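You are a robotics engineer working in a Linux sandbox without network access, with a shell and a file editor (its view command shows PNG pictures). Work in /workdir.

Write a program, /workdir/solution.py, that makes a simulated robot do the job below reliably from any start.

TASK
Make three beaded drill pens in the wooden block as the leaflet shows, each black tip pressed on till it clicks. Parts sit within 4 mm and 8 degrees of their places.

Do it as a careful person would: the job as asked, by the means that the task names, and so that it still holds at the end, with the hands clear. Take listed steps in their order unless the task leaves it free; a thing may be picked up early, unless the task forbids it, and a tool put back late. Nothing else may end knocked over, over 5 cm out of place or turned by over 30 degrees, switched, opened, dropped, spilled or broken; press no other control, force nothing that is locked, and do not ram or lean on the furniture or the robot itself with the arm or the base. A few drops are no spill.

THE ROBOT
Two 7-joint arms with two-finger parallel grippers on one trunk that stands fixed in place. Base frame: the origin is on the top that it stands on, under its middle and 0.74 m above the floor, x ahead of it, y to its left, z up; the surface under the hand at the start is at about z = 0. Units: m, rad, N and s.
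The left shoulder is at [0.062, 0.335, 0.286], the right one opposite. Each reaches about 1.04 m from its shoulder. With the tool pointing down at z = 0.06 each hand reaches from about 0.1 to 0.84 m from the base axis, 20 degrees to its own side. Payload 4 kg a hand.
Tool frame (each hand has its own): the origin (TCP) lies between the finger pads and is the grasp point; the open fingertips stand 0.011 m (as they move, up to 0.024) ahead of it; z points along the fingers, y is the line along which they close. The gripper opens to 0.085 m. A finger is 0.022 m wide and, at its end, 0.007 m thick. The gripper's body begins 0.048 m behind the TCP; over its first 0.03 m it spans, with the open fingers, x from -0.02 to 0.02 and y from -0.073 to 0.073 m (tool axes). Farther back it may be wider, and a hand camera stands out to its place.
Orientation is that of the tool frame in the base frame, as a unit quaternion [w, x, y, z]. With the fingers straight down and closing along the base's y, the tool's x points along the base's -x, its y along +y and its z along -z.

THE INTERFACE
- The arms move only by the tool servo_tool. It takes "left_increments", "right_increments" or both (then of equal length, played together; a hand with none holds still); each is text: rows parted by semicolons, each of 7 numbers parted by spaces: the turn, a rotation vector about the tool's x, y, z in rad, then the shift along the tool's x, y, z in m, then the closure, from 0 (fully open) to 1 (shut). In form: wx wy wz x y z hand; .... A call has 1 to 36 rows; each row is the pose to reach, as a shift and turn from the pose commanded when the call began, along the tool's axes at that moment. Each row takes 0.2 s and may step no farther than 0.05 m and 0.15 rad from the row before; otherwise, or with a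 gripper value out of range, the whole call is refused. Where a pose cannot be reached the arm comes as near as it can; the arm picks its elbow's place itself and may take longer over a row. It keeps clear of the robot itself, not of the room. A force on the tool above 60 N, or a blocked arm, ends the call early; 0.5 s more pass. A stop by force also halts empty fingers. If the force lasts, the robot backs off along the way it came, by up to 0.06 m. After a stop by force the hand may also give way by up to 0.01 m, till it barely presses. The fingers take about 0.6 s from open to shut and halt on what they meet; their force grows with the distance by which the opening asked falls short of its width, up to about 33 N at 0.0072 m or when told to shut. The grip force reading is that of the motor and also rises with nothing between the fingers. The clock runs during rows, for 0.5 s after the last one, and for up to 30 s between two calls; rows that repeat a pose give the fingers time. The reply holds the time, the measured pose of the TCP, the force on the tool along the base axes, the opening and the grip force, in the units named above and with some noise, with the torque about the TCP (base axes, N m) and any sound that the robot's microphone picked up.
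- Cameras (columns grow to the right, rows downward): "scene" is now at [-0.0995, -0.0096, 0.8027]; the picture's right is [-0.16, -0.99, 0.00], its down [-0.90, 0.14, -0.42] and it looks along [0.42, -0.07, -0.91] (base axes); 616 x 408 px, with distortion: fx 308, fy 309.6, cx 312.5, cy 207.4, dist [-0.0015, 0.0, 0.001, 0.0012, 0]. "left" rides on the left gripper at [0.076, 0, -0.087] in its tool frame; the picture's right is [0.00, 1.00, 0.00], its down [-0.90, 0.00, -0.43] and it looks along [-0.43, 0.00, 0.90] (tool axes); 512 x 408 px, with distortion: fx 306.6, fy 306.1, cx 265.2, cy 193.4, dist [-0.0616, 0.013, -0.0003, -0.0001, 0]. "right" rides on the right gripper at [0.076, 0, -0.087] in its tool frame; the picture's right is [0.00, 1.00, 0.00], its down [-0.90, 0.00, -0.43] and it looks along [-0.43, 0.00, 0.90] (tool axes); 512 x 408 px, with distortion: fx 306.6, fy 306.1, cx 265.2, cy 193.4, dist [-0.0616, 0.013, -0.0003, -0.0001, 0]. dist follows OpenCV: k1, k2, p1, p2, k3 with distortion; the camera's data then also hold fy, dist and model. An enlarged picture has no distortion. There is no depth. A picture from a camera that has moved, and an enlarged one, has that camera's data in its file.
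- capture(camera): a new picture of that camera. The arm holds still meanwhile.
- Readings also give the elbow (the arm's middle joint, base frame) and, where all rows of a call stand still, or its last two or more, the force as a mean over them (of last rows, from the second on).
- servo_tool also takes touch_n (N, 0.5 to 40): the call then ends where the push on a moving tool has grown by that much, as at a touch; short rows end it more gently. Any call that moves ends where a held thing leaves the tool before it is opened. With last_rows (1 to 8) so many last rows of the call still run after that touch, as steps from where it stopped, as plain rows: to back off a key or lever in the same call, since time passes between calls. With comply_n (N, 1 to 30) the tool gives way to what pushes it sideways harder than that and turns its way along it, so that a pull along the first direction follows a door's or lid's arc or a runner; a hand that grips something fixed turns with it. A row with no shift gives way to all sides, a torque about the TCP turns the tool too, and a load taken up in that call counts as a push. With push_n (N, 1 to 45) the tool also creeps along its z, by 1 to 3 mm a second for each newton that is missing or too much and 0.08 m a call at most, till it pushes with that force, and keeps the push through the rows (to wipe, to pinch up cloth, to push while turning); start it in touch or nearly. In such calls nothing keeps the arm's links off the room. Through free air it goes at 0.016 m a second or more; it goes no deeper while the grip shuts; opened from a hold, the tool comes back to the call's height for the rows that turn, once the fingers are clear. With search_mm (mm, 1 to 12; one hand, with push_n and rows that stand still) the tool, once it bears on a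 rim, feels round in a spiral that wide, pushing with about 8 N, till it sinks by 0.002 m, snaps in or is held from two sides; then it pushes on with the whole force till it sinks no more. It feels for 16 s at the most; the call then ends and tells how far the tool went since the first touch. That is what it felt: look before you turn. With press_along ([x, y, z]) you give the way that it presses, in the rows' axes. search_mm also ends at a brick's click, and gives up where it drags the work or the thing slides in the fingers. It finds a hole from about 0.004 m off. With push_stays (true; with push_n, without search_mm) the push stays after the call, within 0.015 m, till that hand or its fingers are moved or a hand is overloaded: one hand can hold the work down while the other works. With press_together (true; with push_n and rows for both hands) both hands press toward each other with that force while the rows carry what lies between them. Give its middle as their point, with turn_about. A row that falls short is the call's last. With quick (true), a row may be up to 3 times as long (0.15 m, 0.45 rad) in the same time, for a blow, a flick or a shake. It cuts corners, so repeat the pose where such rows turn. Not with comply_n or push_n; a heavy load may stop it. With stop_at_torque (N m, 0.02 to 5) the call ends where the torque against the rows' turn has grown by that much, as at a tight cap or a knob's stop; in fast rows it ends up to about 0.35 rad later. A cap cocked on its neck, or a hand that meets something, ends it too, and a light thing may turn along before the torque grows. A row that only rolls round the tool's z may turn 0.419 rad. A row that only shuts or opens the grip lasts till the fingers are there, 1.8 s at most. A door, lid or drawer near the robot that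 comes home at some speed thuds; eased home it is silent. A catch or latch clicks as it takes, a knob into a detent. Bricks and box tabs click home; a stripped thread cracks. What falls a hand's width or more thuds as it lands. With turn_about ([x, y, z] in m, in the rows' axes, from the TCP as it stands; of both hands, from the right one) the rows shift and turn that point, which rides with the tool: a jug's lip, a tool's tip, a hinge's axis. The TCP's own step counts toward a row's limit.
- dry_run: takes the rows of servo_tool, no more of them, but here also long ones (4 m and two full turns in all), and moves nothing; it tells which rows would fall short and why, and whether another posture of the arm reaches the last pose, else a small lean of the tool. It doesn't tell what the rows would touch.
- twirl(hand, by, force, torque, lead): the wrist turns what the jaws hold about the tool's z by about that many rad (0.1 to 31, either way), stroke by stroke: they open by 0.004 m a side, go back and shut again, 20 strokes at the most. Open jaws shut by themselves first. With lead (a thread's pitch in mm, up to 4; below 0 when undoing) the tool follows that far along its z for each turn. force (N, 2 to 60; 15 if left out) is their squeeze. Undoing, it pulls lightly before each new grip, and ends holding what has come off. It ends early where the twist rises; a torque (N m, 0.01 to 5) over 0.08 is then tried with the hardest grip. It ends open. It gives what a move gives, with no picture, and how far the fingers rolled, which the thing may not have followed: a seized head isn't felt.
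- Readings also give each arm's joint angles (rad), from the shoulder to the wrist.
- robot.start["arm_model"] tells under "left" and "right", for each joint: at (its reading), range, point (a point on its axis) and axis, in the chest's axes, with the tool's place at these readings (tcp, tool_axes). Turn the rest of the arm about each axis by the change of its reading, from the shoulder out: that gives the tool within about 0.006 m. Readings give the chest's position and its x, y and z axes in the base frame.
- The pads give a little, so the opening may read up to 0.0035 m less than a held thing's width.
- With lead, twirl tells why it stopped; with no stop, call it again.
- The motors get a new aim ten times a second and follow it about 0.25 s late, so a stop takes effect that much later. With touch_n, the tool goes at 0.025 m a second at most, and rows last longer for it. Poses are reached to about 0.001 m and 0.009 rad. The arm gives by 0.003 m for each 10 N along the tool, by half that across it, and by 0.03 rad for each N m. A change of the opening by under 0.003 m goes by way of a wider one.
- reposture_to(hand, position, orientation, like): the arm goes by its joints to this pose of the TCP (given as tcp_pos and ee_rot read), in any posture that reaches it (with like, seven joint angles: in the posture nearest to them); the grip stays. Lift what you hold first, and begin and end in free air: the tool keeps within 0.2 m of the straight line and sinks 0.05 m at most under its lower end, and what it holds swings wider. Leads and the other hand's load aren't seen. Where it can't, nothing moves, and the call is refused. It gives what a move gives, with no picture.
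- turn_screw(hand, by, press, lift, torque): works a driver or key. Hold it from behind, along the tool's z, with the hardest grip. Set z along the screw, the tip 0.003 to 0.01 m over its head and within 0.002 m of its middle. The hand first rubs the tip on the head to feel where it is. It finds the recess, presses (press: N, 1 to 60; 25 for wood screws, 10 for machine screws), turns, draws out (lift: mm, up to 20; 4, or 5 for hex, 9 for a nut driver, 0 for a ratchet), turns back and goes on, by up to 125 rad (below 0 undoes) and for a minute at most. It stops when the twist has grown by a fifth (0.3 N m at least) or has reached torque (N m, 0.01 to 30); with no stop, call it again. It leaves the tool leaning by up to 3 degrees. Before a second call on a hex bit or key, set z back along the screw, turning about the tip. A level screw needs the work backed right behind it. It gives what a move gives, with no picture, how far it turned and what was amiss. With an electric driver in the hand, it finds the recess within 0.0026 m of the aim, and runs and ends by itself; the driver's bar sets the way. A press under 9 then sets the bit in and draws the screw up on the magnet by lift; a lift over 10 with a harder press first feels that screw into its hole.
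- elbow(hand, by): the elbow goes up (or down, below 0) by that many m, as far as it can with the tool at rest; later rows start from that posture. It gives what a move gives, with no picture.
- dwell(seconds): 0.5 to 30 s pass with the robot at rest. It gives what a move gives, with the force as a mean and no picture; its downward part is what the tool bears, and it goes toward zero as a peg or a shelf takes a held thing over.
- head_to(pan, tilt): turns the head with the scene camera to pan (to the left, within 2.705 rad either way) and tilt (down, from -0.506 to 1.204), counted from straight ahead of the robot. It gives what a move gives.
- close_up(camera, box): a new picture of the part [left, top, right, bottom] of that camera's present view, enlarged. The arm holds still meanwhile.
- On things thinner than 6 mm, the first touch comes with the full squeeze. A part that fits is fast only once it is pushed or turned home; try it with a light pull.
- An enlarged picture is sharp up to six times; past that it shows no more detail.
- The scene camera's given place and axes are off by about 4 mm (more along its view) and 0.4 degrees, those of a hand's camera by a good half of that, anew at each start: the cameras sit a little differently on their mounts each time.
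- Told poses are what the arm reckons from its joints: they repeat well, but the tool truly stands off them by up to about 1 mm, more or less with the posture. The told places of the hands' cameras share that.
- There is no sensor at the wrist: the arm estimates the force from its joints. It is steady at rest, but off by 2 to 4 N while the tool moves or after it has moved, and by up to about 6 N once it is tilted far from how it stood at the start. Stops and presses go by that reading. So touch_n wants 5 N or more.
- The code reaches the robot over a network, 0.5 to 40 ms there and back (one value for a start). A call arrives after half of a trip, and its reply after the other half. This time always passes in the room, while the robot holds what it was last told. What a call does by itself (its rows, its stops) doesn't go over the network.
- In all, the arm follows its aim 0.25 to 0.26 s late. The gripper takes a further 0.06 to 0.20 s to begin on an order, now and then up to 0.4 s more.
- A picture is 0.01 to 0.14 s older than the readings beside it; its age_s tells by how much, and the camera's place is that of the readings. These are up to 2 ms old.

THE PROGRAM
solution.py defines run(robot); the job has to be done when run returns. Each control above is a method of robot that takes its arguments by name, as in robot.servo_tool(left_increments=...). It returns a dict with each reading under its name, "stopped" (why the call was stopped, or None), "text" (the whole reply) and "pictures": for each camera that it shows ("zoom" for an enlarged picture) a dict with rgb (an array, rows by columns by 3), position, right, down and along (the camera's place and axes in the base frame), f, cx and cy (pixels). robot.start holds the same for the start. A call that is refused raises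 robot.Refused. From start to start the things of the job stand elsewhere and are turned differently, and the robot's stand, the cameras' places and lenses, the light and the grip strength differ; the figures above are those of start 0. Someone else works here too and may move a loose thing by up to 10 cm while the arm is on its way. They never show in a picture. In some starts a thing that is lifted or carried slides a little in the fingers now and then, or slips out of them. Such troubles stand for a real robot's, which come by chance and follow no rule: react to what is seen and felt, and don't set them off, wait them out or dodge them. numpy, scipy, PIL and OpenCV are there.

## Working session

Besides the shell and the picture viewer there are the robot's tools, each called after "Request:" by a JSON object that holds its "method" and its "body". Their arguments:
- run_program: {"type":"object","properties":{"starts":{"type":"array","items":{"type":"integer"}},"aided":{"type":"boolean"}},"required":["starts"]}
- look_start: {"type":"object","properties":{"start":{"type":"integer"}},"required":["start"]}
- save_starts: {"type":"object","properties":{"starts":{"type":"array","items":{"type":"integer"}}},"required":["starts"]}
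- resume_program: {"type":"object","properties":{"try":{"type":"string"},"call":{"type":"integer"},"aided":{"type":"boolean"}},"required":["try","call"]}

Start 0 reads:
clock: 0.0
left_tcp_pos: [0.4564, 0.0487, 0.3698]
left_ee_rot: [0.0, 0.0, 1.0, 0.0]
left_wrist_force: [0.0, 0.0, 0.0]
left_ft_torque: [0.0, 0.0, 0.0]
left_gripper_width: 0.0852
left_grip_force: 0.1
left_joint angles: [0.438, 0.443, -0.311, 1.11, 0.131, 1.609, 2.426]
left_elbow: [0.224, 0.259, 0.6668]
right_tcp_pos: [0.4605, -0.2896, 0.3663]
right_ee_rot: [0.001, 0.0, 1.0, 0.0]
right_wrist_force: [0.0, 0.0, 0.0]
right_ft_torque: [0.0, 0.0, 0.0]
right_gripper_width: 0.0852
right_grip_force: 0.0
right_joint angles: [-0.714, 0.483, -1.325, 1.401, 0.469, 1.607, 2.58]
right_elbow: [0.197, -0.462, 0.661]
chest position: [0.0001, -0.0001, 0.2857]
chest axes: [[1.0, 0.0004, 0.0], [-0.0004, 1.0, 0.0], [0.0, 0.0, 1.0]]
head pan, tilt: [-0.157, 1.134]
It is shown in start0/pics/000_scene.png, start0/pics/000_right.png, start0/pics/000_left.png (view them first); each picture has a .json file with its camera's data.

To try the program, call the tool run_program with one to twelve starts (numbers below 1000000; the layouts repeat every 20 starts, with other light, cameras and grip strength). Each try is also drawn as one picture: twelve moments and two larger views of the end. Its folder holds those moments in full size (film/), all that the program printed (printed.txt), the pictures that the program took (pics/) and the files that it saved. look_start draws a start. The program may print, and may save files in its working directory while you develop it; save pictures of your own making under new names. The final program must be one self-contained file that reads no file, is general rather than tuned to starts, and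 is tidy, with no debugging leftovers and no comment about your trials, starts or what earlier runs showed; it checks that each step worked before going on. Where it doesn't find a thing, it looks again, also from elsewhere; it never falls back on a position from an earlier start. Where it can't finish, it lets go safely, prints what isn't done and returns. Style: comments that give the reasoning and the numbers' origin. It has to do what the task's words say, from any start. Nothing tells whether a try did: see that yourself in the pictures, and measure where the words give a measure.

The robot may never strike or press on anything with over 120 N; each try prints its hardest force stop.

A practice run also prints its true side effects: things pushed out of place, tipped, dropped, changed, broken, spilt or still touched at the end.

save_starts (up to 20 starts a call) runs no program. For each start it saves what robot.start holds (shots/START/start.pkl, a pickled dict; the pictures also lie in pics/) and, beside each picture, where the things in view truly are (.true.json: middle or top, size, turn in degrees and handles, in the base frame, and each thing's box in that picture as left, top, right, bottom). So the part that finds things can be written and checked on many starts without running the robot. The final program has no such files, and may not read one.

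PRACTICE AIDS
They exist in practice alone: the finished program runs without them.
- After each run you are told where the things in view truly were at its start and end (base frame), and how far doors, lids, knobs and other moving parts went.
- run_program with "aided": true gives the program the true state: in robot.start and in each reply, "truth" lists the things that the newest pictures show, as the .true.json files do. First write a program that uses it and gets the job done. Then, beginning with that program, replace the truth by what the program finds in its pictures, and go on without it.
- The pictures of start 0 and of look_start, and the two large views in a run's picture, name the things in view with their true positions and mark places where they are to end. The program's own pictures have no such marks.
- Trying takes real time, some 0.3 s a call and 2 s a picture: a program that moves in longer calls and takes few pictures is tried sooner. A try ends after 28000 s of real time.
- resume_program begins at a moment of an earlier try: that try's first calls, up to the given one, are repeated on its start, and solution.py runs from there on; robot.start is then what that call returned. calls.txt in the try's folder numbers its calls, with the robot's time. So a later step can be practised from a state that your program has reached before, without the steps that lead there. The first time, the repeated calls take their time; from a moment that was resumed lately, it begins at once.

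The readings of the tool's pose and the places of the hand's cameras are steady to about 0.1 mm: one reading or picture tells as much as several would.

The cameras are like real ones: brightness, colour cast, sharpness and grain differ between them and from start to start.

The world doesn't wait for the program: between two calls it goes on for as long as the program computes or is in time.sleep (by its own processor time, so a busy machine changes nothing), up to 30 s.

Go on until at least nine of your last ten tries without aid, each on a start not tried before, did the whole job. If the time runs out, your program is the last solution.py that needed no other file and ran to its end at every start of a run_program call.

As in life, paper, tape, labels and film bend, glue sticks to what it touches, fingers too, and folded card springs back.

```bash
cd /workdir && ls -laR . | head -50 && cat start0/pics/*.json; nproc; free -g
```

```text
.:
total 16
drwxr-xr-x  4 agent agent 4096 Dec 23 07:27 .
drwxr-xr-x 22 root  root  4096 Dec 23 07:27 ..
drwxr-xr-x  2 agent agent 4096 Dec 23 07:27 pics
drwxr-xr-x  3 agent agent 4096 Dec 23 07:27 start0

./pics:
total 8
drwxr-xr-x 2 agent agent 4096 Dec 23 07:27 .
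drwxr-xr-x 4 agent agent 4096 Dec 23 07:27 ..

./start0:
total 12
drwxr-xr-x 3 agent agent 4096 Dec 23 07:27 .
drwxr-xr-x 4 agent agent 4096 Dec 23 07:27 ..
drwxr-xr-x 2 agent agent 4096 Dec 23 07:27 pics

./start0/pics:
total 944
drwxr-xr-x 2 agent agent   4096 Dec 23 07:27 .
drwxr-xr-x 3 agent agent   4096 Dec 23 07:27 ..
-rw-r--r-- 1 agent agent    272 Jan  1  1970 000_left.json
-rw-r--r-- 1 agent agent 302697 Jan  1  1970 000_left.png
-rw-r--r-- 1 agent agent    274 Jan  1  1970 000_right.json
-rw-r--r-- 1 agent agent 269948 Jan  1  1970 000_right.png
-rw-r--r-- 1 agent agent    273 Jan  1  1970 000_scene.json
-rw-r--r-- 1 agent agent 372050 Jan  1  1970 000_scene.png
{"position": [0.3807, 0.0493, 0.4571], "right": [-0.0012, 1.0, -0.0005], "down": [0.9033, 0.0012, 0.4289], "along": [0.4289, 0.0, -0.9033], "f": 306.6, "cx": 265.2, "cy": 193.4, "fy": 306.1, "dist": [-0.0616, 0.013, -0.0003, -0.0001, 0], "model": "radial", "age_s": 0.043}{"position": [0.3854, -0.2887, 0.4529], "right": [-0.0019, 1.0, -0.0005], "down": [0.9024, 0.0019, 0.431], "along": [0.431, 0.0004, -0.9024], "f": 306.6, "cx": 265.2, "cy": 193.4, "fy": 306.1, "dist": [-0.0616, 0.013, -0.0003, -0.0001, 0], "model": "radial", "age_s": 0.032}{"position": [-0.0995, -0.0096, 0.8027], "right": [-0.1563, -0.9877, 0.0], "down": [-0.895, 0.1417, -0.423], "along": [0.4178, -0.0661, -0.9062], "f": 308.0, "cx": 312.5, "cy": 207.4, "fy": 309.6, "dist": [-0.0015, 0.0, 0.001, 0.0012, 0], "model": "radial", "age_s": 0.016}2
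               total        used        free      shared  buff/cache   available
Mem:               3           0           3           0           0           3
Swap:              0           0           0
```

View /workdir/start0/pics/000_scene.png

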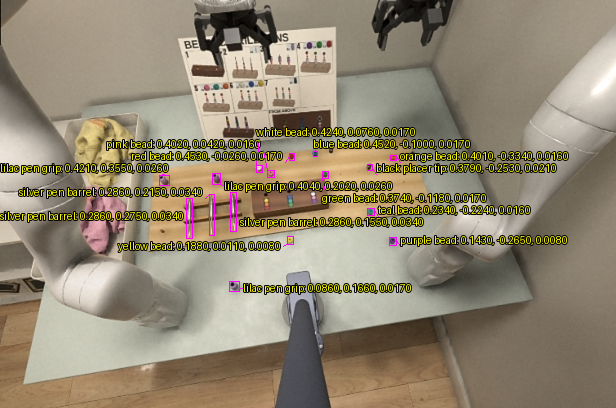

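View /workdir/start0/pics/000_right.png

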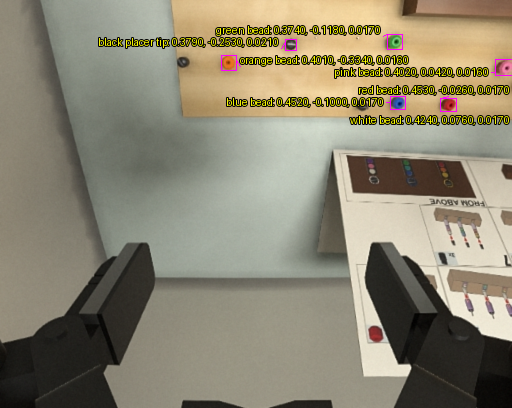

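View /workdir/start0/pics/000_left.png

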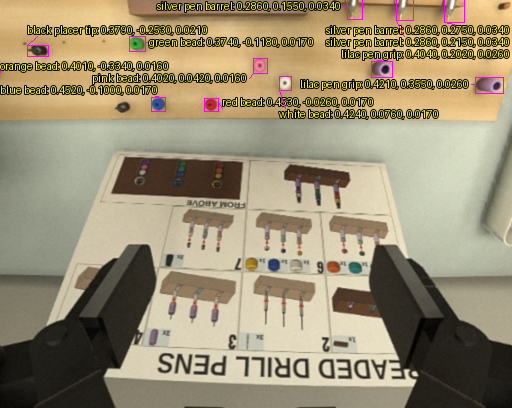

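Request:
{"method": "save_starts", "body": {"starts": [0,1,2,3,4,5,6,7,8,9,10,11,12,13,14,15,16,17,18,19]}}

```text
shots/0: start.pkl, pics/000_scene.true.json, pics/000_right.true.json, pics/000_left.true.json
shots/1: start.pkl, pics/000_scene.true.json, pics/000_right.true.json, pics/000_left.true.json
shots/2: start.pkl, pics/000_scene.true.json, pics/000_right.true.json, pics/000_left.true.json
shots/3: start.pkl, pics/000_scene.true.json, pics/000_right.true.json, pics/000_left.true.json
shots/4: start.pkl, pics/000_scene.true.json, pics/000_right.true.json, pics/000_left.true.json
shots/5: start.pkl, pics/000_scene.true.json, pics/000_right.true.json, pics/000_left.true.json
shots/6: start.pkl, pics/000_scene.true.json, pics/000_right.true.json, pics/000_left.true.json
shots/7: start.pkl, pics/000_scene.true.json, pics/000_right.true.json, pics/000_left.true.json
shots/8: start.pkl, pics/000_scene.true.json, pics/000_right.true.json, pics/000_left.true.json
shots/9: start.pkl, pics/000_scene.true.json, pics/000_right.true.json, pics/000_left.true.json
shots/10: start.pkl, pics/000_scene.true.json, pics/000_right.true.json, pics/000_left.true.json
shots/11: start.pkl, pics/000_scene.true.json, pics/000_right.true.json, pics/000_left.true.json
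shots/12: start.pkl, pics/000_scene.true.json, pics/000_right.true.json, pics/000_left.true.json
shots/13: start.pkl, pics/000_scene.true.json, pics/000_right.true.json, pics/000_left.true.json
shots/14: start.pkl, pics/000_scene.true.json, pics/000_right.true.json, pics/000_left.true.json
shots/15: start.pkl, pics/000_scene.true.json, pics/000_right.true.json, pics/000_left.true.json
shots/16: start.pkl, pics/000_scene.true.json, pics/000_right.true.json, pics/000_left.true.json
shots/17: start.pkl, pics/000_scene.true.json, pics/000_right.true.json, pics/000_left.true.json
shots/18: start.pkl, pics/000_scene.true.json, pics/000_right.true.json, pics/000_left.true.json
shots/19: start.pkl, pics/000_scene.true.json, pics/000_right.true.json, pics/000_left.true.json
```

Request:
{"method": "look_start", "body": {"start": 1}}

```text
clock: 0.0
left_tcp_pos: [0.4504, 0.0921, 0.2769]
left_ee_rot: [0.001, 0.002, 1.0, -0.001]
left_wrist_force: [0.0, 0.0, 0.0]
left_ft_torque: [0.0, 0.0, 0.0]
left_gripper_width: 0.085
left_grip_force: 0.1
left_joint angles: [0.204, 0.429, -0.517, 1.47, 0.215, 1.297, 2.407]
left_elbow: [0.2299, 0.301, 0.6699]
right_tcp_pos: [0.4728, -0.3463, 0.269]
right_ee_rot: [0.001, -0.001, 1.0, 0.0]
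right_wrist_force: [0.0, 0.0, 0.0]
right_ft_torque: [0.0, 0.0, 0.0]
right_gripper_width: 0.085
right_grip_force: 0.1
right_joint angles: [0.73, 0.426, 1.117, 1.672, -0.396, 1.293, -2.677]
right_elbow: [0.2002, -0.2169, 0.667]
chest position: [-0.0, -0.0, 0.2856]
chest axes: [[1.0, 0.0004, 0.0], [-0.0004, 1.0, 0.0], [0.0, 0.0, 1.0]]
head pan, tilt: [0.002, 1.129]
pictures: runs/002_start1/pics/000_scene.png, runs/002_start1/pics/000_right.png, runs/002_start1/pics/000_left.png
```

```bash
cd /workdir && cat shots/0/pics/000_scene.true.json | python3 -m json.tool | head -400 | tr -d '\n ' | sed 's/},{/},\n{/g'; echo; python3 -c "
import pickle
d=pickle.load(open('shots/0/start.pkl','rb'))
for k,v in d.items():
    if k=='pictures':
        for c,p in v.items(): print(c,{a:(b.shape if hasattr(b,'shape') else b) for a,b in p.items()})
    else: print(k,':',v)
"; python3 --version; python3 -c "import cv2,scipy,numpy;print(cv2.__version__,scipy.__version__,numpy.__version__)"; pip list 2>/dev/null
```

```text
{"time_s":0.0,"things":[{"name":"silverpenbarrel","centre":[0.286,0.275,0.034],"size":[0.015,0.015,0.121],"yaw":90.0,"tilt":90,"foot_top_z":[0.025,0.042],"box":[186,198,192,238]},
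{"name":"lilacpengrip","centre":[0.086,0.166,0.017],"size":[0.018,0.018,0.034],"yaw":-54.0,"tilt":0,"foot_top_z":[0.0,0.034],"box":[229,281,239,291]},
{"name":"redbead","centre":[0.453,-0.026,0.017],"size":[0.017,0.017,0.015],"yaw":-158.0,"tilt":0,"foot_top_z":[0.009,0.024],"box":[289,153,294,160]},
{"name":"orangebead","centre":[0.401,-0.334,0.016],"size":[0.019,0.019,0.013],"yaw":102.0,"tilt":0,"foot_top_z":[0.009,0.022],"box":[390,155,396,160]},
{"name":"yellowbead","centre":[0.188,0.011,0.008],"size":[0.017,0.017,0.015],"yaw":-10.0,"tilt":0,"foot_top_z":[0.0,0.015],"box":[287,236,293,244]},
{"name":"silverpenbarrel","centre":[0.286,0.215,0.034],"size":[0.015,0.015,0.121],"yaw":90.0,"tilt":90,"foot_top_z":[0.025,0.042],"box":[209,194,214,235]},
{"name":"lilacpengrip","centre":[0.404,0.202,0.026],"size":[0.018,0.018,0.034],"yaw":116.0,"tilt":0,"foot_top_z":[0.009,0.043],"box":[212,173,220,184]},
{"name":"greenbead","centre":[0.374,-0.118,0.017],"size":[0.017,0.017,0.015],"yaw":-35.0,"tilt":0,"foot_top_z":[0.009,0.024],"box":[322,171,328,178]},
{"name":"tealbead","centre":[0.234,-0.224,0.016],"size":[0.019,0.019,0.013],"yaw":14.0,"tilt":0,"foot_top_z":[0.009,0.022],"box":[367,208,374,215]},
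{"name":"bluebead","centre":[0.452,-0.1,0.017],"size":[0.017,0.017,0.015],"yaw":-24.0,"tilt":0,"foot_top_z":[0.009,0.024],"box":[313,151,317,156]},
{"name":"silverpenbarrel","centre":[0.286,0.155,0.034],"size":[0.015,0.015,0.121],"yaw":90.0,"tilt":90,"foot_top_z":[0.025,0.042],"box":[230,192,236,231]},
{"name":"lilacpengrip","centre":[0.421,0.355,0.026],"size":[0.018,0.018,0.034],"yaw":168.0,"tilt":0,"foot_top_z":[0.009,0.043],"box":[159,175,169,185]},
{"name":"purplebead","centre":[0.143,-0.265,0.008],"size":[0.017,0.017,0.015],"yaw":-125.0,"tilt":0,"foot_top_z":[0.0,0.015],"box":[389,237,396,245]},
{"name":"pinkbead","centre":[0.402,0.042,0.016],"size":[0.019,0.019,0.013],"yaw":-179.0,"tilt":0,"foot_top_z":[0.009,0.022],"box":[267,170,274,177]},
{"name":"whitebead","centre":[0.424,0.076,0.017],"size":[0.017,0.017,0.015],"yaw":164.0,"tilt":0,"foot_top_z":[0.009,0.024],"box":[256,165,262,172]},
{"name":"blackplacertip","centre":[0.379,-0.253,0.021],"size":[0.014,0.014,0.024],"yaw":-96.0,"tilt":0,"foot_top_z":[0.009,0.033],"box":[367,164,372,
stopped : None
text : clock: 0.0
left_tcp_pos: [0.4564, 0.0487, 0.3698]
left_ee_rot: [0.0, 0.0, 1.0, 0.0]
left_wrist_force: [0.0, 0.0, 0.0]
left_ft_torque: [0.0, 0.0, 0.0]
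left_gripper_width: 0.0852
left_grip_force: 0.1
left_joint angles: [0.438, 0.443, -0.311, 1.11, 0.131, 1.609, 2.426]
left_elbow: [0.224, 0.259, 0.6668]
right_tcp_pos: [0.4605, -0.2896, 0.3663]
right_ee_rot: [0.001, 0.0, 1.0, 0.0]
right_wrist_force: [0.0, 0.0, 0.0]
right_ft_torque: [0.0, 0.0, 0.0]
right_gripper_width: 0.0852
right_grip_force: 0.0
right_joint angles: [-0.714, 0.483, -1.325, 1.401, 0.469, 1.607, 2.58]
right_elbow: [0.197, -0.462, 0.661]
chest position: [0.0001, -0.0001, 0.2857]
chest axes: [[1.0, 0.0004, 0.0], [-0.0004, 1.0, 0.0], [0.0, 0.0, 1.0]]
head pan, tilt: [-0.157, 1.134]
clock : 0.0
left_tcp_pos : [0.4564, 0.0487, 0.3698]
left_ee_rot : [0.0, 0.0, 1.0, 0.0]
left_wrist_force : [0.0, 0.0, 0.0]
left_ft_torque : [0.0, 0.0, 0.0]
left_gripper_width : 0.0852
left_grip_force : 0.1
left_joint angles : [0.438, 0.443, -0.311, 1.11, 0.131, 1.609, 2.426]
left_elbow : [0.224, 0.259, 0.6668]
right_tcp_pos : [0.4605, -0.2896, 0.3663]
right_ee_rot : [0.001, 0.0, 1.0, 0.0]
right_wrist_force : [0.0, 0.0, 0.0]
right_ft_torque : [0.0, 0.0, 0.0]
right_gripper_width : 0.0852
right_grip_force : 0.0
right_joint angles : [-0.714, 0.483, -1.325, 1.401, 0.469, 1.607, 2.58]
right_elbow : [0.197, -0.462, 0.661]
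chest position : [0.0001, -0.0001, 0.2857]
chest axes : [[1.0, 0.0004, 0.0], [-0.0004, 1.0, 0.0], [0.0, 0.0, 1.0]]
head pan, tilt : [-0.157, 1.134]
scene {'position': (3,), 'right': (3,), 'down': (3,), 'along': (3,), 'f': 308.0, 'cx': 312.5, 'cy': 207.4, 'fy': 309.6, 'dist': (5,), 'model': 'radial', 'age_s': 0.016, 'rgb': (408, 616, 3)}
right {'position': (3,), 'right': (3,), 'down': (3,), 'along': (3,), 'f': 306.6, 'cx': 265.2, 'cy': 193.4, 'fy': 306.1, 'dist': (5,), 'model': 'radial', 'age_s': 0.032, 'rgb': (408, 512, 3)}
left {'position': (3,), 'right': (3,), 'down': (3,), 'along': (3,), 'f': 306.6, 'cx': 265.2, 'cy': 193.4, 'fy': 306.1, 'dist': (5,), 'model': 'radial', 'age_s': 0.043, 'rgb': (408, 512, 3)}
arm_model : {'left': {'at': [0.43825, 0.44279, -0.31049, 1.10916, 0.13125, 1.60867, 2.42688], 'range': [[-3.05433, 3.05433], [-2.19911, 2.19911], [-3.05433, 3.05433], [0.03491, 2.53073], [-3.05433, 3.05433], [-2.04204, 2.04204], [-3.05433, 3.05433]], 'point': [[0.06, 0.33, -0.1283], [0.0623, 0.3349, 0.0], [0.1466, 0.3024, 0.1901], [0.2241, 0.2594, 0.381], [0.3771, 0.118, 0.3896], [0.4569, 0.0484, 0.3935], [0.4566, 0.0483, 0.2261]], 'axis': [[0.0, 0.0, -1.0], [0.4244, 0.9055, 0.0], [0.388, -0.1818, 0.9035], [0.6541, 0.745, -0.1309], [0.7542, -0.6556, 0.0371], [0.6561, 0.7547, -0.0002], [-0.0008, 0.0004, -1.0]], 'slides': [False, False, False, False, False, False, False], 'tcp': [0.4565, 0.0484, 0.084], 'tool_axes': [[-1.0, 0.0008, 0.0008], [0.0008, 1.0, 0.0004], [-0.0008, 0.0004, -1.0]]}, 'right': {'at': [-0.71297, 0.48398, -1.3247, 1.4008, 0.46932, 1.60745, 2.57977], 'range': [[-3.05433, 3.05433], [-2.19911, 2.19911], [-3.05433, 3.05433], [0.03491, 2.53073], [-3.05433, 3.05433], [-2.04204, 2.04204], [-3.05433, 3.05433]], 'point': [[0.06, -0.33, -0.1283], [0.0565, -0.3341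, 0.0], [0.1264, -0.4029, 0.1862], [0.1973, -0.4622, 0.3753], [0.3704, -0.3465, 0.3861], [0.4599, -0.2899, 0.3901], [0.4601, -0.2898, 0.2227]], 'axis': [[0.0, 0.0, 1.0], [0.6541, 0.7564, 0.0], [-0.352, 0.3044, -0.8851], [-0.4899, 0.7458, 0.4514], [-0.8456, -0.5325, -0.038], [-0.5328, 0.8462, -0.0007], [-0.0015, 0.0, 1.0]], 'slides': [False, False, False, False, False, False, False], 'tcp': [0.4603, -0.2898, 0.0806], 'tool_axes': [[-1.0, -0.0002, -0.0015], [-0.0002, 1.0, 0.0], [0.0015, 0.0, -1.0]]}}
Python 3.13.15
4.12.0 1.16.1 2.3.5
```

View /workdir/runs/002_start1/pics/000_scene.png

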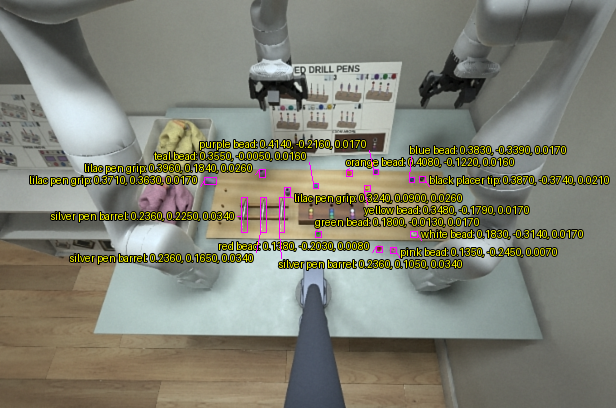

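```bash
cd /workdir && python3 -c "
import json
for s in [0,1]:
  for c in ['scene','left','right']:
    d=json.load(open(f'shots/{s}/pics/000_{c}.true.json'))
    print(s,c,[k for k in d])
    for t in d['things']: print('  ',t)
"; ls shots/0/pics; python3 -c "
from PIL import Image
im=Image.open('/workdir/shots/0/pics/000_scene.png').crop((130,20,460,320)).resize((1320,1200),Image.LANCZOS); im.save('/tmp/a.png')"
```

```text
0 scene ['time_s', 'things']
   {'name': 'silver pen barrel', 'centre': [0.286, 0.275, 0.034], 'size': [0.015, 0.015, 0.121], 'yaw': 90.0, 'tilt': 90, 'foot_top_z': [0.025, 0.042], 'box': [186, 198, 192, 238]}
   {'name': 'lilac pen grip', 'centre': [0.086, 0.166, 0.017], 'size': [0.018, 0.018, 0.034], 'yaw': -54.0, 'tilt': 0, 'foot_top_z': [0.0, 0.034], 'box': [229, 281, 239, 291]}
   {'name': 'red bead', 'centre': [0.453, -0.026, 0.017], 'size': [0.017, 0.017, 0.015], 'yaw': -158.0, 'tilt': 0, 'foot_top_z': [0.009, 0.024], 'box': [289, 153, 294, 160]}
   {'name': 'orange bead', 'centre': [0.401, -0.334, 0.016], 'size': [0.019, 0.019, 0.013], 'yaw': 102.0, 'tilt': 0, 'foot_top_z': [0.009, 0.022], 'box': [390, 155, 396, 160]}
   {'name': 'yellow bead', 'centre': [0.188, 0.011, 0.008], 'size': [0.017, 0.017, 0.015], 'yaw': -10.0, 'tilt': 0, 'foot_top_z': [0.0, 0.015], 'box': [287, 236, 293, 244]}
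   {'name': 'silver pen barrel', 'centre': [0.286, 0.215, 0.034], 'size': [0.015, 0.015, 0.121], 'yaw': 90.0, 'tilt': 90, 'foot_top_z': [0.025, 0.042], 'box': [209, 194, 214, 235]}
   {'name': 'lilac pen grip', 'centre': [0.404, 0.202, 0.026], 'size': [0.018, 0.018, 0.034], 'yaw': 116.0, 'tilt': 0, 'foot_top_z': [0.009, 0.043], 'box': [212, 173, 220, 184]}
   {'name': 'green bead', 'centre': [0.374, -0.118, 0.017], 'size': [0.017, 0.017, 0.015], 'yaw': -35.0, 'tilt': 0, 'foot_top_z': [0.009, 0.024], 'box': [322, 171, 328, 178]}
   {'name': 'teal bead', 'centre': [0.234, -0.224, 0.016], 'size': [0.019, 0.019, 0.013], 'yaw': 14.0, 'tilt': 0, 'foot_top_z': [0.009, 0.022], 'box': [367, 208, 374, 215]}
   {'name': 'blue bead', 'centre': [0.452, -0.1, 0.017], 'size': [0.017, 0.017, 0.015], 'yaw': -24.0, 'tilt': 0, 'foot_top_z': [0.009, 0.024], 'box': [313, 151, 317, 156]}
   {'name': 'silver pen barrel', 'centre': [0.286, 0.155, 0.034], 'size': [0.015, 0.015, 0.121], 'yaw': 90.0, 'tilt': 90, 'foot_top_z': [0.025, 0.042], 'box': [230, 192, 236, 231]}
   {'name': 'lilac pen grip', 'centre': [0.421, 0.355, 0.026], 'size': [0.018, 0.018, 0.034], 'yaw': 168.0, 'tilt': 0, 'foot_top_z': [0.009, 0.043], 'box': [159, 175, 169, 185]}
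   {'name': 'purple bead', 'centre': [0.143, -0.265, 0.008], 'size': [0.017, 0.017, 0.015], 'yaw': -125.0, 'tilt': 0, 'foot_top_z': [0.0, 0.015], 'box': [389, 237, 396, 245]}
   {'name': 'pink bead', 'centre': [0.402, 0.042, 0.016], 'size': [0.019, 0.019, 0.013], 'yaw': -179.0, 'tilt': 0, 'foot_top_z': [0.009, 0.022], 'box': [267, 170, 274, 177]}
   {'name': 'white bead', 'centre': [0.424, 0.076, 0.017], 'size': [0.017, 0.017, 0.015], 'yaw': 164.0, 'tilt': 0, 'foot_top_z': [0.009, 0.024], 'box': [256, 165, 262, 172]}
   {'name': 'black placer tip', 'centre': [0.379, -0.253, 0.021], 'size': [0.014, 0.014, 0.024], 'yaw': -96.0, 'tilt': 0, 'foot_top_z': [0.009, 0.033], 'box': [367, 164, 372, 170]}
0 left ['time_s', 'things']
   {'name': 'silver pen barrel', 'centre': [0.286, 0.275, 0.034], 'size': [0.015, 0.015, 0.121], 'yaw': 90.0, 'tilt': 90, 'foot_top_z': [0.025, 0.042], 'box': [444, -27, 464, 22]}
   {'name': 'lilac pen grip', 'centre': [0.086, 0.166, 0.017], 'size': [0.018, 0.018, 0.034], 'yaw': -54.0, 'tilt': 0, 'foot_top_z': [0.0, 0.034]}
   {'name': 'red bead', 'centre': [0.453, -0.026, 0.017], 'size': [0.017, 0.017, 0.015], 'yaw': -158.0, 'tilt': 0, 'foot_top_z': [0.009, 0.024], 'box': [204, 98, 218, 111]}
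   {'name': 'orange bead', 'centre': [0.401, -0.334, 0.016], 'size': [0.019, 0.019, 0.013], 'yaw': 102.0, 'tilt': 0, 'foot_top_z': [0.009, 0.022], 'box': [-9, 62, -2, 76]}
   {'name': 'yellow bead', 'centre': [0.188, 0.011, 0.008], 'size': [0.017, 0.017, 0.015], 'yaw': -10.0, 'tilt': 0, 'foot_top_z': [0.0, 0.015]}
   {'name': 'silver pen barrel', 'centre': [0.286, 0.215, 0.034], 'size': [0.015, 0.015, 0.121], 'yaw': 90.0, 'tilt': 90, 'foot_top_z': [0.025, 0.042], 'box': [396, -28, 413, 20]}
   {'name': 'lilac pen grip', 'centre': [0.404, 0.202, 0.026], 'size': [0.018, 0.018, 0.034], 'yaw': 116.0, 'tilt': 0, 'foot_top_z': [0.009, 0.043], 'box': [371, 61, 392, 77]}
   {'name': 'green bead', 'centre': [0.374, -0.118, 0.017], 'size': [0.017, 0.017, 0.015], 'yaw': -35.0, 'tilt': 0, 'foot_top_z': [0.009, 0.024], 'box': [129, 36, 145, 51]}
   {'name': 'teal bead', 'centre': [0.234, -0.224, 0.016], 'size': [0.019, 0.019, 0.013], 'yaw': 14.0, 'tilt': 0, 'foot_top_z': [0.009, 0.022]}
   {'name': 'blue bead', 'centre': [0.452, -0.1, 0.017], 'size': [0.017, 0.017, 0.015], 'yaw': -24.0, 'tilt': 0, 'foot_top_z': [0.009, 0.024], 'box': [151, 97, 165, 111]}
   {'name': 'silver pen barrel', 'centre': [0.286, 0.155, 0.034], 'size': [0.015, 0.015, 0.121], 'yaw': 90.0, 'tilt': 90, 'foot_top_z': [0.025, 0.042], 'box': [347, -30, 362, 19]}
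   {'name': 'lilac pen grip', 'centre': [0.421, 0.355, 0.026], 'size': [0.018, 0.018, 0.034], 'yaw': 168.0, 'tilt': 0, 'foot_top_z': [0.009, 0.043], 'box': [475, 77, 503, 93]}
   {'name': 'purple bead', 'centre': [0.143, -0.265, 0.008], 'size': [0.017, 0.017, 0.015], 'yaw': -125.0, 'tilt': 0, 'foot_top_z': [0.0, 0.015]}
   {'name': 'pink bead', 'centre': [0.402, 0.042, 0.016], 'size': [0.019, 0.019, 0.013], 'yaw': -179.0, 'tilt': 0, 'foot_top_z': [0.009, 0.022], 'box': [253, 58, 267, 73]}
   {'name': 'white bead', 'centre': [0.424, 0.076, 0.017], 'size': [0.017, 0.017, 0.015], 'yaw': 164.0, 'tilt': 0, 'foot_top_z': [0.009, 0.024], 'box': [279, 76, 291, 90]}
   {'name': 'black placer tip', 'centre': [0.379, -0.253, 0.021], 'size': [0.014, 0.014, 0.024], 'yaw': -96.0, 'tilt': 0, 'foot_top_z': [0.009, 0.033], 'box': [27, 45, 48, 56]}
0 right ['time_s', 'things']
   {'name': 'silver pen barrel', 'centre': [0.286, 0.275, 0.034], 'size': [0.015, 0.015, 0.121], 'yaw': 90.0, 'tilt': 90, 'foot_top_z': [0.025, 0.042]}
   {'name': 'lilac pen grip', 'centre': [0.086, 0.166, 0.017], 'size': [0.018, 0.018, 0.034], 'yaw': -54.0, 'tilt': 0, 'foot_top_z': [0.0, 0.034]}
   {'name': 'red bead', 'centre': [0.453, -0.026, 0.017], 'size': [0.017, 0.017, 0.015], 'yaw': -158.0, 'tilt': 0, 'foot_top_z': [0.009, 0.024], 'box': [440, 98, 456, 111]}
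   {'name': 'orange bead', 'centre': [0.401, -0.334, 0.016], 'size': [0.019, 0.019, 0.013], 'yaw': 102.0, 'tilt': 0, 'foot_top_z': [0.009, 0.022], 'box': [221, 55, 236, 70]}
   {'name': 'yellow bead', 'centre': [0.188, 0.011, 0.008], 'size': [0.017, 0.017, 0.015], 'yaw': -10.0, 'tilt': 0, 'foot_top_z': [0.0, 0.015]}
   {'name': 'silver pen barrel', 'centre': [0.286, 0.215, 0.034], 'size': [0.015, 0.015, 0.121], 'yaw': 90.0, 'tilt': 90, 'foot_top_z': [0.025, 0.042]}
   {'name': 'lilac pen grip', 'centre': [0.404, 0.202, 0.026], 'size': [0.018, 0.018, 0.034], 'yaw': 116.0, 'tilt': 0, 'foot_top_z': [0.009, 0.043]}
   {'name': 'green bead', 'centre': [0.374, -0.118, 0.017], 'size': [0.017, 0.017, 0.015], 'yaw': -35.0, 'tilt': 0, 'foot_top_z': [0.009, 0.024], 'box': [387, 34, 402, 49]}
   {'name': 'teal bead', 'centre': [0.234, -0.224, 0.016], 'size': [0.019, 0.019, 0.013], 'yaw': 14.0, 'tilt': 0, 'foot_top_z': [0.009, 0.022]}
   {'name': 'blue bead', 'centre': [0.452, -0.1, 0.017], 'size': [0.017, 0.017, 0.015], 'yaw': -24.0, 'tilt': 0, 'foot_top_z': [0.009, 0.024], 'box': [390, 96, 405, 109]}
   {'name': 'silver pen barrel', 'centre': [0.286, 0.155, 0.034], 'size': [0.015, 0.015, 0.121], 'yaw': 90.0, 'tilt': 90, 'foot_top_z': [0.025, 0.042]}
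   {'name': 'lilac pen grip', 'centre': [0.421, 0.355, 0.026], 'size': [0.018, 0.018, 0.034], 'yaw': 168.0, 'tilt': 0, 'foot_top_z': [0.009, 0.043]}
   {'name': 'purple bead', 'centre': [0.143, -0.265, 0.008], 'size': [0.017, 0.017, 0.015], 'yaw': -125.0, 'tilt': 0, 'foot_top_z': [0.0, 0.015]}
   {'name': 'pink bead', 'centre': [0.402, 0.042, 0.016], 'size': [0.019, 0.019, 0.013], 'yaw': -179.0, 'tilt': 0, 'foot_top_z': [0.009, 0.022], 'box': [495, 59, 513, 75]}
   {'name': 'white bead', 'centre': [0.424, 0.076, 0.017], 'size': [0.017, 0.017, 0.015], 'yaw': 164.0, 'tilt': 0, 'foot_top_z': [0.009, 0.024], 'box': [514, 79, 531, 92]}
   {'name': 'black placer tip', 'centre': [0.379, -0.253, 0.021], 'size': [0.014, 0.014, 0.024], 'yaw': -96.0, 'tilt': 0, 'foot_top_z': [0.009, 0.033], 'box': [285, 39, 296, 50]}
1 scene ['time_s', 'things']
   {'name': 'silver pen barrel', 'centre': [0.236, 0.225, 0.034], 'size': [0.015, 0.015, 0.121], 'yaw': 90.0, 'tilt': 90, 'foot_top_z': [0.025, 0.042], 'box': [241, 197, 247, 232]}
   {'name': 'lilac pen grip', 'centre': [0.324, 0.09, 0.026], 'size': [0.018, 0.018, 0.034], 'yaw': 145.0, 'tilt': 0, 'foot_top_z': [0.009, 0.043], 'box': [284, 187, 290, 197]}
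   {'name': 'red bead', 'centre': [0.138, -0.203, 0.008], 'size': [0.017, 0.017, 0.015], 'yaw': 95.0, 'tilt': 0, 'foot_top_z': [0.0, 0.015], 'box': [376, 246, 382, 252]}
   {'name': 'orange bead', 'centre': [0.408, -0.122, 0.016], 'size': [0.019, 0.019, 0.013], 'yaw': -56.0, 'tilt': 0, 'foot_top_z': [0.009, 0.022], 'box': [346, 170, 352, 176]}
   {'name': 'yellow bead', 'centre': [0.348, -0.179, 0.017], 'size': [0.017, 0.017, 0.015], 'yaw': -35.0, 'tilt': 0, 'foot_top_z': [0.009, 0.024], 'box': [364, 185, 370, 191]}
   {'name': 'silver pen barrel', 'centre': [0.236, 0.165, 0.034], 'size': [0.015, 0.015, 0.121], 'yaw': 90.0, 'tilt': 90, 'foot_top_z': [0.025, 0.042], 'box': [260, 197, 266, 232]}
   {'name': 'lilac pen grip', 'centre': [0.396, 0.184, 0.026], 'size': [0.018, 0.018, 0.034], 'yaw': -58.0, 'tilt': 0, 'foot_top_z': [0.009, 0.043], 'box': [259, 169, 265, 177]}
   {'name': 'green bead', 'centre': [0.18, -0.013, 0.017], 'size': [0.017, 0.017, 0.015], 'yaw': 8.0, 'tilt': 0, 'foot_top_z': [0.009, 0.024], 'box': [315, 231, 321, 237]}
   {'name': 'teal bead', 'centre': [0.355, -0.005, 0.016], 'size': [0.019, 0.019, 0.013], 'yaw': 23.0, 'tilt': 0, 'foot_top_z': [0.009, 0.022], 'box': [313, 183, 318, 188]}
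   {'name': 'blue bead', 'centre': [0.383, -0.339, 0.017], 'size': [0.017, 0.017, 0.015], 'yaw': -7.0, 'tilt': 0, 'foot_top_z': [0.009, 0.024], 'box': [409, 177, 414, 182]}
   {'name': 'silver pen barrel', 'centre': [0.236, 0.105, 0.034], 'size': [0.015, 0.015, 0.121], 'yaw': 90.0, 'tilt': 90, 'foot_top_z': [0.025, 0.042], 'box': [279, 197, 284, 232]}
   {'name': 'lilac pen grip', 'centre': [0.371, 0.363, 0.017], 'size': [0.018, 0.018, 0.034], 'yaw': 164.0, 'tilt': 48, 'foot_top_z': [-0.002, 0.036], 'box': [204, 177, 216, 184]}
   {'name': 'purple bead', 'centre': [0.414, -0.216, 0.017], 'size': [0.017, 0.017, 0.015], 'yaw': 63.0, 'tilt': 0, 'foot_top_z': [0.009, 0.024], 'box': [373, 169, 378, 174]}
   {'name': 'pink bead', 'centre': [0.135, -0.245, 0.007], 'size': [0.019, 0.019, 0.013], 'yaw': -2.0, 'tilt': 180, 'foot_top_z': [0.0, 0.013], 'box': [390, 247, 396, 253]}
   {'name': 'white bead', 'centre': [0.183, -0.314, 0.017], 'size': [0.017, 0.017, 0.015], 'yaw': 98.0, 'tilt': 0, 'foot_top_z': [0.009, 0.024], 'box': [410, 231, 417, 237]}
   {'name': 'black placer tip', 'centre': [0.387, -0.374, 0.021], 'size': [0.014, 0.014, 0.024], 'yaw': -70.0, 'tilt': 0, 'foot_top_z': [0.009, 0.033], 'box': [419, 176, 425, 182]}
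1 left ['time_s', 'things']
   {'name': 'silver pen barrel', 'centre': [0.236, 0.225, 0.034], 'size': [0.015, 0.015, 0.121], 'yaw': 90.0, 'tilt': 90, 'foot_top_z': [0.025, 0.042]}
   {'name': 'lilac pen grip', 'centre': [0.324, 0.09, 0.026], 'size': [0.018, 0.018, 0.034], 'yaw': 145.0, 'tilt': 0, 'foot_top_z': [0.009, 0.043], 'box': [253, -25, 272, 1]}
   {'name': 'red bead', 'centre': [0.138, -0.203, 0.008], 'size': [0.017, 0.017, 0.015], 'yaw': 95.0, 'tilt': 0, 'foot_top_z': [0.0, 0.015]}
   {'name': 'orange bead', 'centre': [0.408, -0.122, 0.016], 'size': [0.019, 0.019, 0.013], 'yaw': -56.0, 'tilt': 0, 'foot_top_z': [0.009, 0.022], 'box': [58, 74, 79, 92]}
   {'name': 'yellow bead', 'centre': [0.348, -0.179, 0.017], 'size': [0.017, 0.017, 0.015], 'yaw': -35.0, 'tilt': 0, 'foot_top_z': [0.009, 0.024], 'box': [-8, 13, 14, 33]}
   {'name': 'silver pen barrel', 'centre': [0.236, 0.165, 0.034], 'size': [0.015, 0.015, 0.121], 'yaw': 90.0, 'tilt': 90, 'foot_top_z': [0.025, 0.042]}
   {'name': 'lilac pen grip', 'centre': [0.396, 0.184, 0.026], 'size': [0.018, 0.018, 0.034], 'yaw': -58.0, 'tilt': 0, 'foot_top_z': [0.009, 0.043], 'box': [343, 61, 367, 81]}
   {'name': 'green bead', 'centre': [0.18, -0.013, 0.017], 'size': [0.017, 0.017, 0.015], 'yaw': 8.0, 'tilt': 0, 'foot_top_z': [0.009, 0.024]}
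   {'name': 'teal bead', 'centre': [0.355, -0.005, 0.016], 'size': [0.019, 0.019, 0.013], 'yaw': 23.0, 'tilt': 0, 'foot_top_z': [0.009, 0.022], 'box': [158, 17, 179, 36]}
   {'name': 'blue bead', 'centre': [0.383, -0.339, 0.017], 'size': [0.017, 0.017, 0.015], 'yaw': -7.0, 'tilt': 0, 'foot_top_z': [0.009, 0.024]}
   {'name': 'silver pen barrel', 'centre': [0.236, 0.105, 0.034], 'size': [0.015, 0.015, 0.121], 'yaw': 90.0, 'tilt': 90, 'foot_top_z': [0.025, 0.042]}
   {'name': 'lilac pen grip', 'centre': [0.371, 0.363, 0.017], 'size': [0.018, 0.018, 0.034], 'yaw': 164.0, 'tilt': 48, 'foot_top_z': [-0.002, 0.036], 'box': [500, 38, 539, 61]}
   {'name': 'purple bead', 'centre': [0.414, -0.216, 0.017], 'size': [0.017, 0.017, 0.015], 'yaw': 63.0, 'tilt': 0, 'foot_top_z': [0.009, 0.024], 'box': [-10, 82, 1, 99]}
   {'name': 'pink bead', 'centre': [0.135, -0.245, 0.007], 'size': [0.019, 0.019, 0.013], 'yaw': -2.0, 'tilt': 180, 'foot_top_z': [0.0, 0.013]}
   {'name': 'white bead', 'centre': [0.183, -0.314, 0.017], 'size': [0.017, 0.017, 0.015], 'yaw': 98.0, 'tilt': 0, 'foot_top_z': [0.009, 0.024]}
   {'name': 'black placer tip', 'centre': [0.387, -0.374, 0.021], 'size': [0.014, 0.014, 0.024], 'yaw': -70.0, 'tilt': 0, 'foot_top_z': [0.009, 0.033]}
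1 right ['time_s', 'things']
   {'name': 'silver pen barrel', 'centre': [0.236, 0.225, 0.034], 'size': [0.015, 0.015, 0.121], 'yaw': 90.0, 'tilt': 90, 'foot_top_z': [0.025, 0.042]}
   {'name': 'lilac pen grip', 'centre': [0.324, 0.09, 0.026], 'size': [0.018, 0.018, 0.034], 'yaw': 145.0, 'tilt': 0, 'foot_top_z': [0.009, 0.043]}
   {'name': 'red bead', 'centre': [0.138, -0.203, 0.008], 'size': [0.017, 0.017, 0.015], 'yaw': 95.0, 'tilt': 0, 'foot_top_z': [0.0, 0.015]}
   {'name': 'orange bead', 'centre': [0.408, -0.122, 0.016], 'size': [0.019, 0.019, 0.013], 'yaw': -56.0, 'tilt': 0, 'foot_top_z': [0.009, 0.022], 'box': [465, 54, 487, 74]}
   {'name': 'yellow bead', 'centre': [0.348, -0.179, 0.017], 'size': [0.017, 0.017, 0.015], 'yaw': -35.0, 'tilt': 0, 'foot_top_z': [0.009, 0.024], 'box': [425, -14, 448, 8]}
   {'name': 'silver pen barrel', 'centre': [0.236, 0.165, 0.034], 'size': [0.015, 0.015, 0.121], 'yaw': 90.0, 'tilt': 90, 'foot_top_z': [0.025, 0.042]}
   {'name': 'lilac pen grip', 'centre': [0.396, 0.184, 0.026], 'size': [0.018, 0.018, 0.034], 'yaw': -58.0, 'tilt': 0, 'foot_top_z': [0.009, 0.043]}
   {'name': 'green bead', 'centre': [0.18, -0.013, 0.017], 'size': [0.017, 0.017, 0.015], 'yaw': 8.0, 'tilt': 0, 'foot_top_z': [0.009, 0.024]}
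   {'name': 'teal bead', 'centre': [0.355, -0.005, 0.016], 'size': [0.019, 0.019, 0.013], 'yaw': 23.0, 'tilt': 0, 'foot_top_z': [0.009, 0.022]}
   {'name': 'blue bead', 'centre': [0.383, -0.339, 0.017], 'size': [0.017, 0.017, 0.015], 'yaw': -7.0, 'tilt': 0, 'foot_top_z': [0.009, 0.024], 'box': [264, 23, 281, 42]}
   {'name': 'silver pen barrel', 'centre': [0.236, 0.105, 0.034], 'size': [0.015, 0.015, 0.121], 'yaw': 90.0, 'tilt': 90, 'foot_top_z': [0.025, 0.042]}
   {'name': 'lilac pen grip', 'centre': [0.371, 0.363, 0.017], 'size': [0.018, 0.018, 0.034], 'yaw': 164.0, 'tilt': 48, 'foot_top_z': [-0.002, 0.036]}
   {'name': 'purple bead', 'centre': [0.414, -0.216, 0.017], 'size': [0.017, 0.017, 0.015], 'yaw': 63.0, 'tilt': 0, 'foot_top_z': [0.009, 0.024], 'box': [379, 59, 399, 77]}
   {'name': 'pink bead', 'centre': [0.135, -0.245, 0.007], 'size': [0.019, 0.019, 0.013], 'yaw': -2.0, 'tilt': 180, 'foot_top_z': [0.0, 0.013]}
   {'name': 'white bead', 'centre': [0.183, -0.314, 0.017], 'size': [0.017, 0.017, 0.015], 'yaw': 98.0, 'tilt': 0, 'foot_top_z': [0.009, 0.024]}
   {'name': 'black placer tip', 'centre': [0.387, -0.374, 0.021], 'size': [0.014, 0.014, 0.024], 'yaw': -70.0, 'tilt': 0, 'foot_top_z': [0.009, 0.033], 'box': [230, 30, 245, 45]}
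000_left.json
000_left.png
000_left.true.json
000_right.json
000_right.png
000_right.true.json
000_scene.json
000_scene.png
000_scene.true.json
```

View /tmp/a.png

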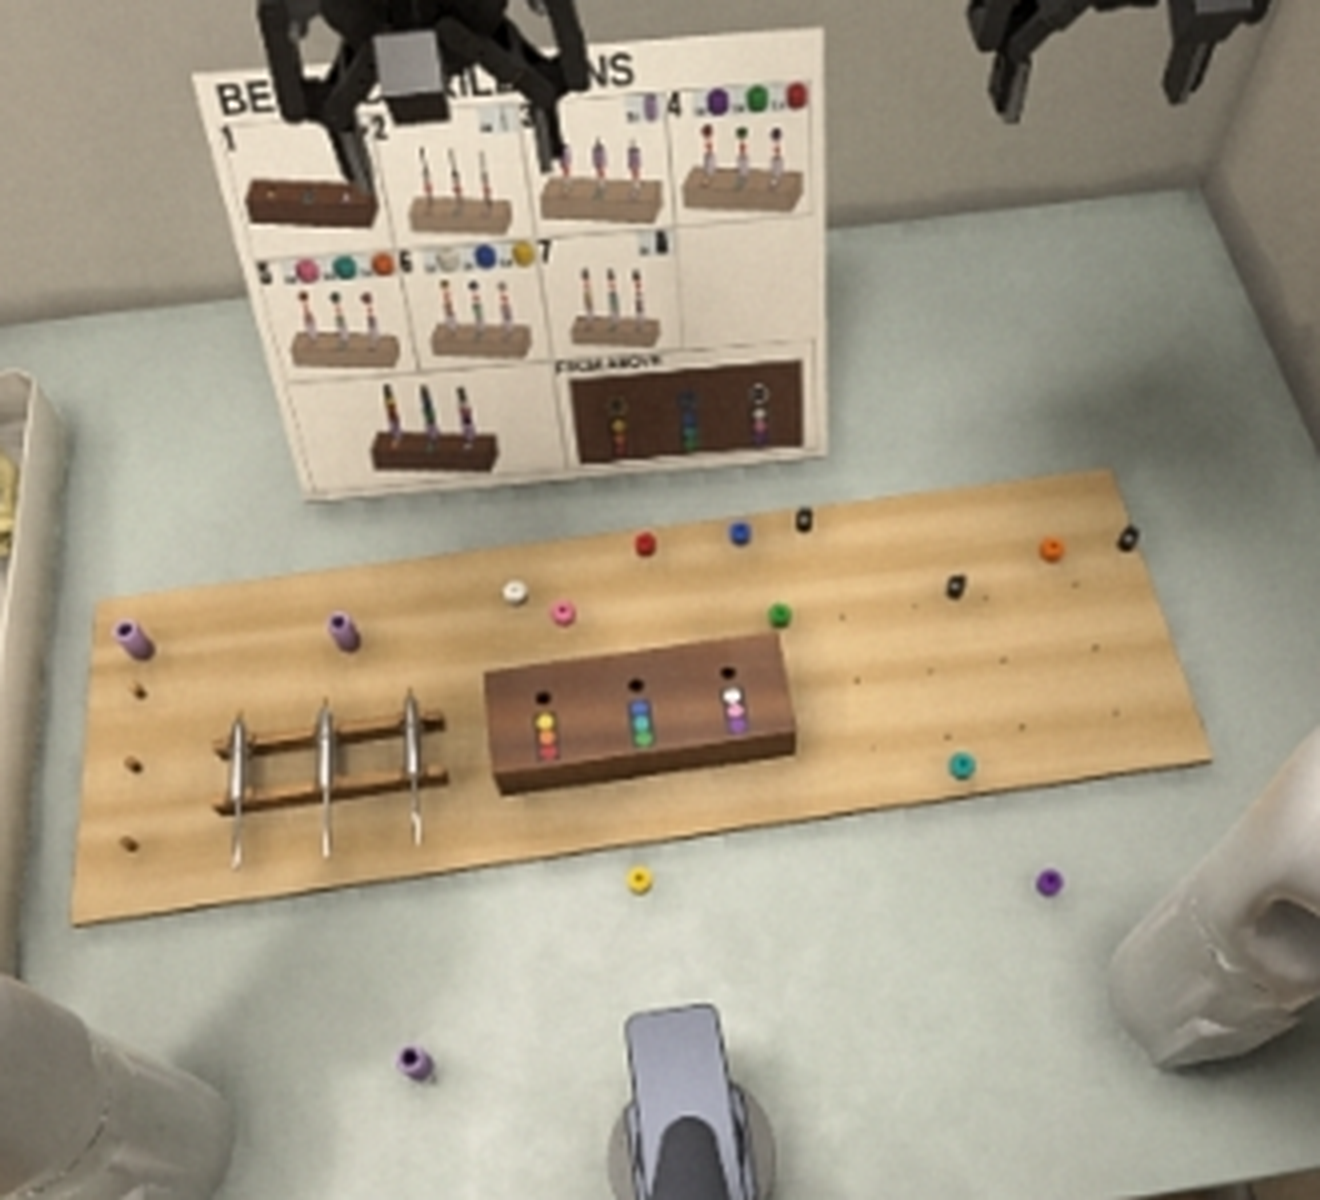

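```bash
cd /workdir && python3 -c "
from PIL import Image, ImageDraw
for k in range(0,20,4):
    W=Image.new('RGB',(616*3,408*3))
    for i in range(4):
        im=Image.open(f'shots/{k+i}/pics/000_scene.png').resize((924,612),Image.LANCZOS)
        ImageDraw.Draw(im).text((5,5),str(k+i),fill=(255,0,0))
        W.paste(im,((i%2)*924,(i//2)*612))
    W.save(f'/tmp/m{k}.png')
"
cat > solution.py <<'EOF'
import numpy as np
from PIL import Image
def run(robot):
    print(robot.start.get('truth'))
    for n,box in enumerate([[175,25,345,145],[178,45,262,101],[255,38,339,94],[190,78,274,134],[255,90,339,146],[245,170,335,225],[175,185,250,245],[140,165,200,255],[330,135,440,225]]):
        r=robot.close_up(camera='scene',box=box)
        p=r['pictures']['zoom']
        print(n,{k:(v.shape if k=='rgb' else v) for k,v in p.items()})
        print(r['text'])
EOF
```

```text
(no output)
```

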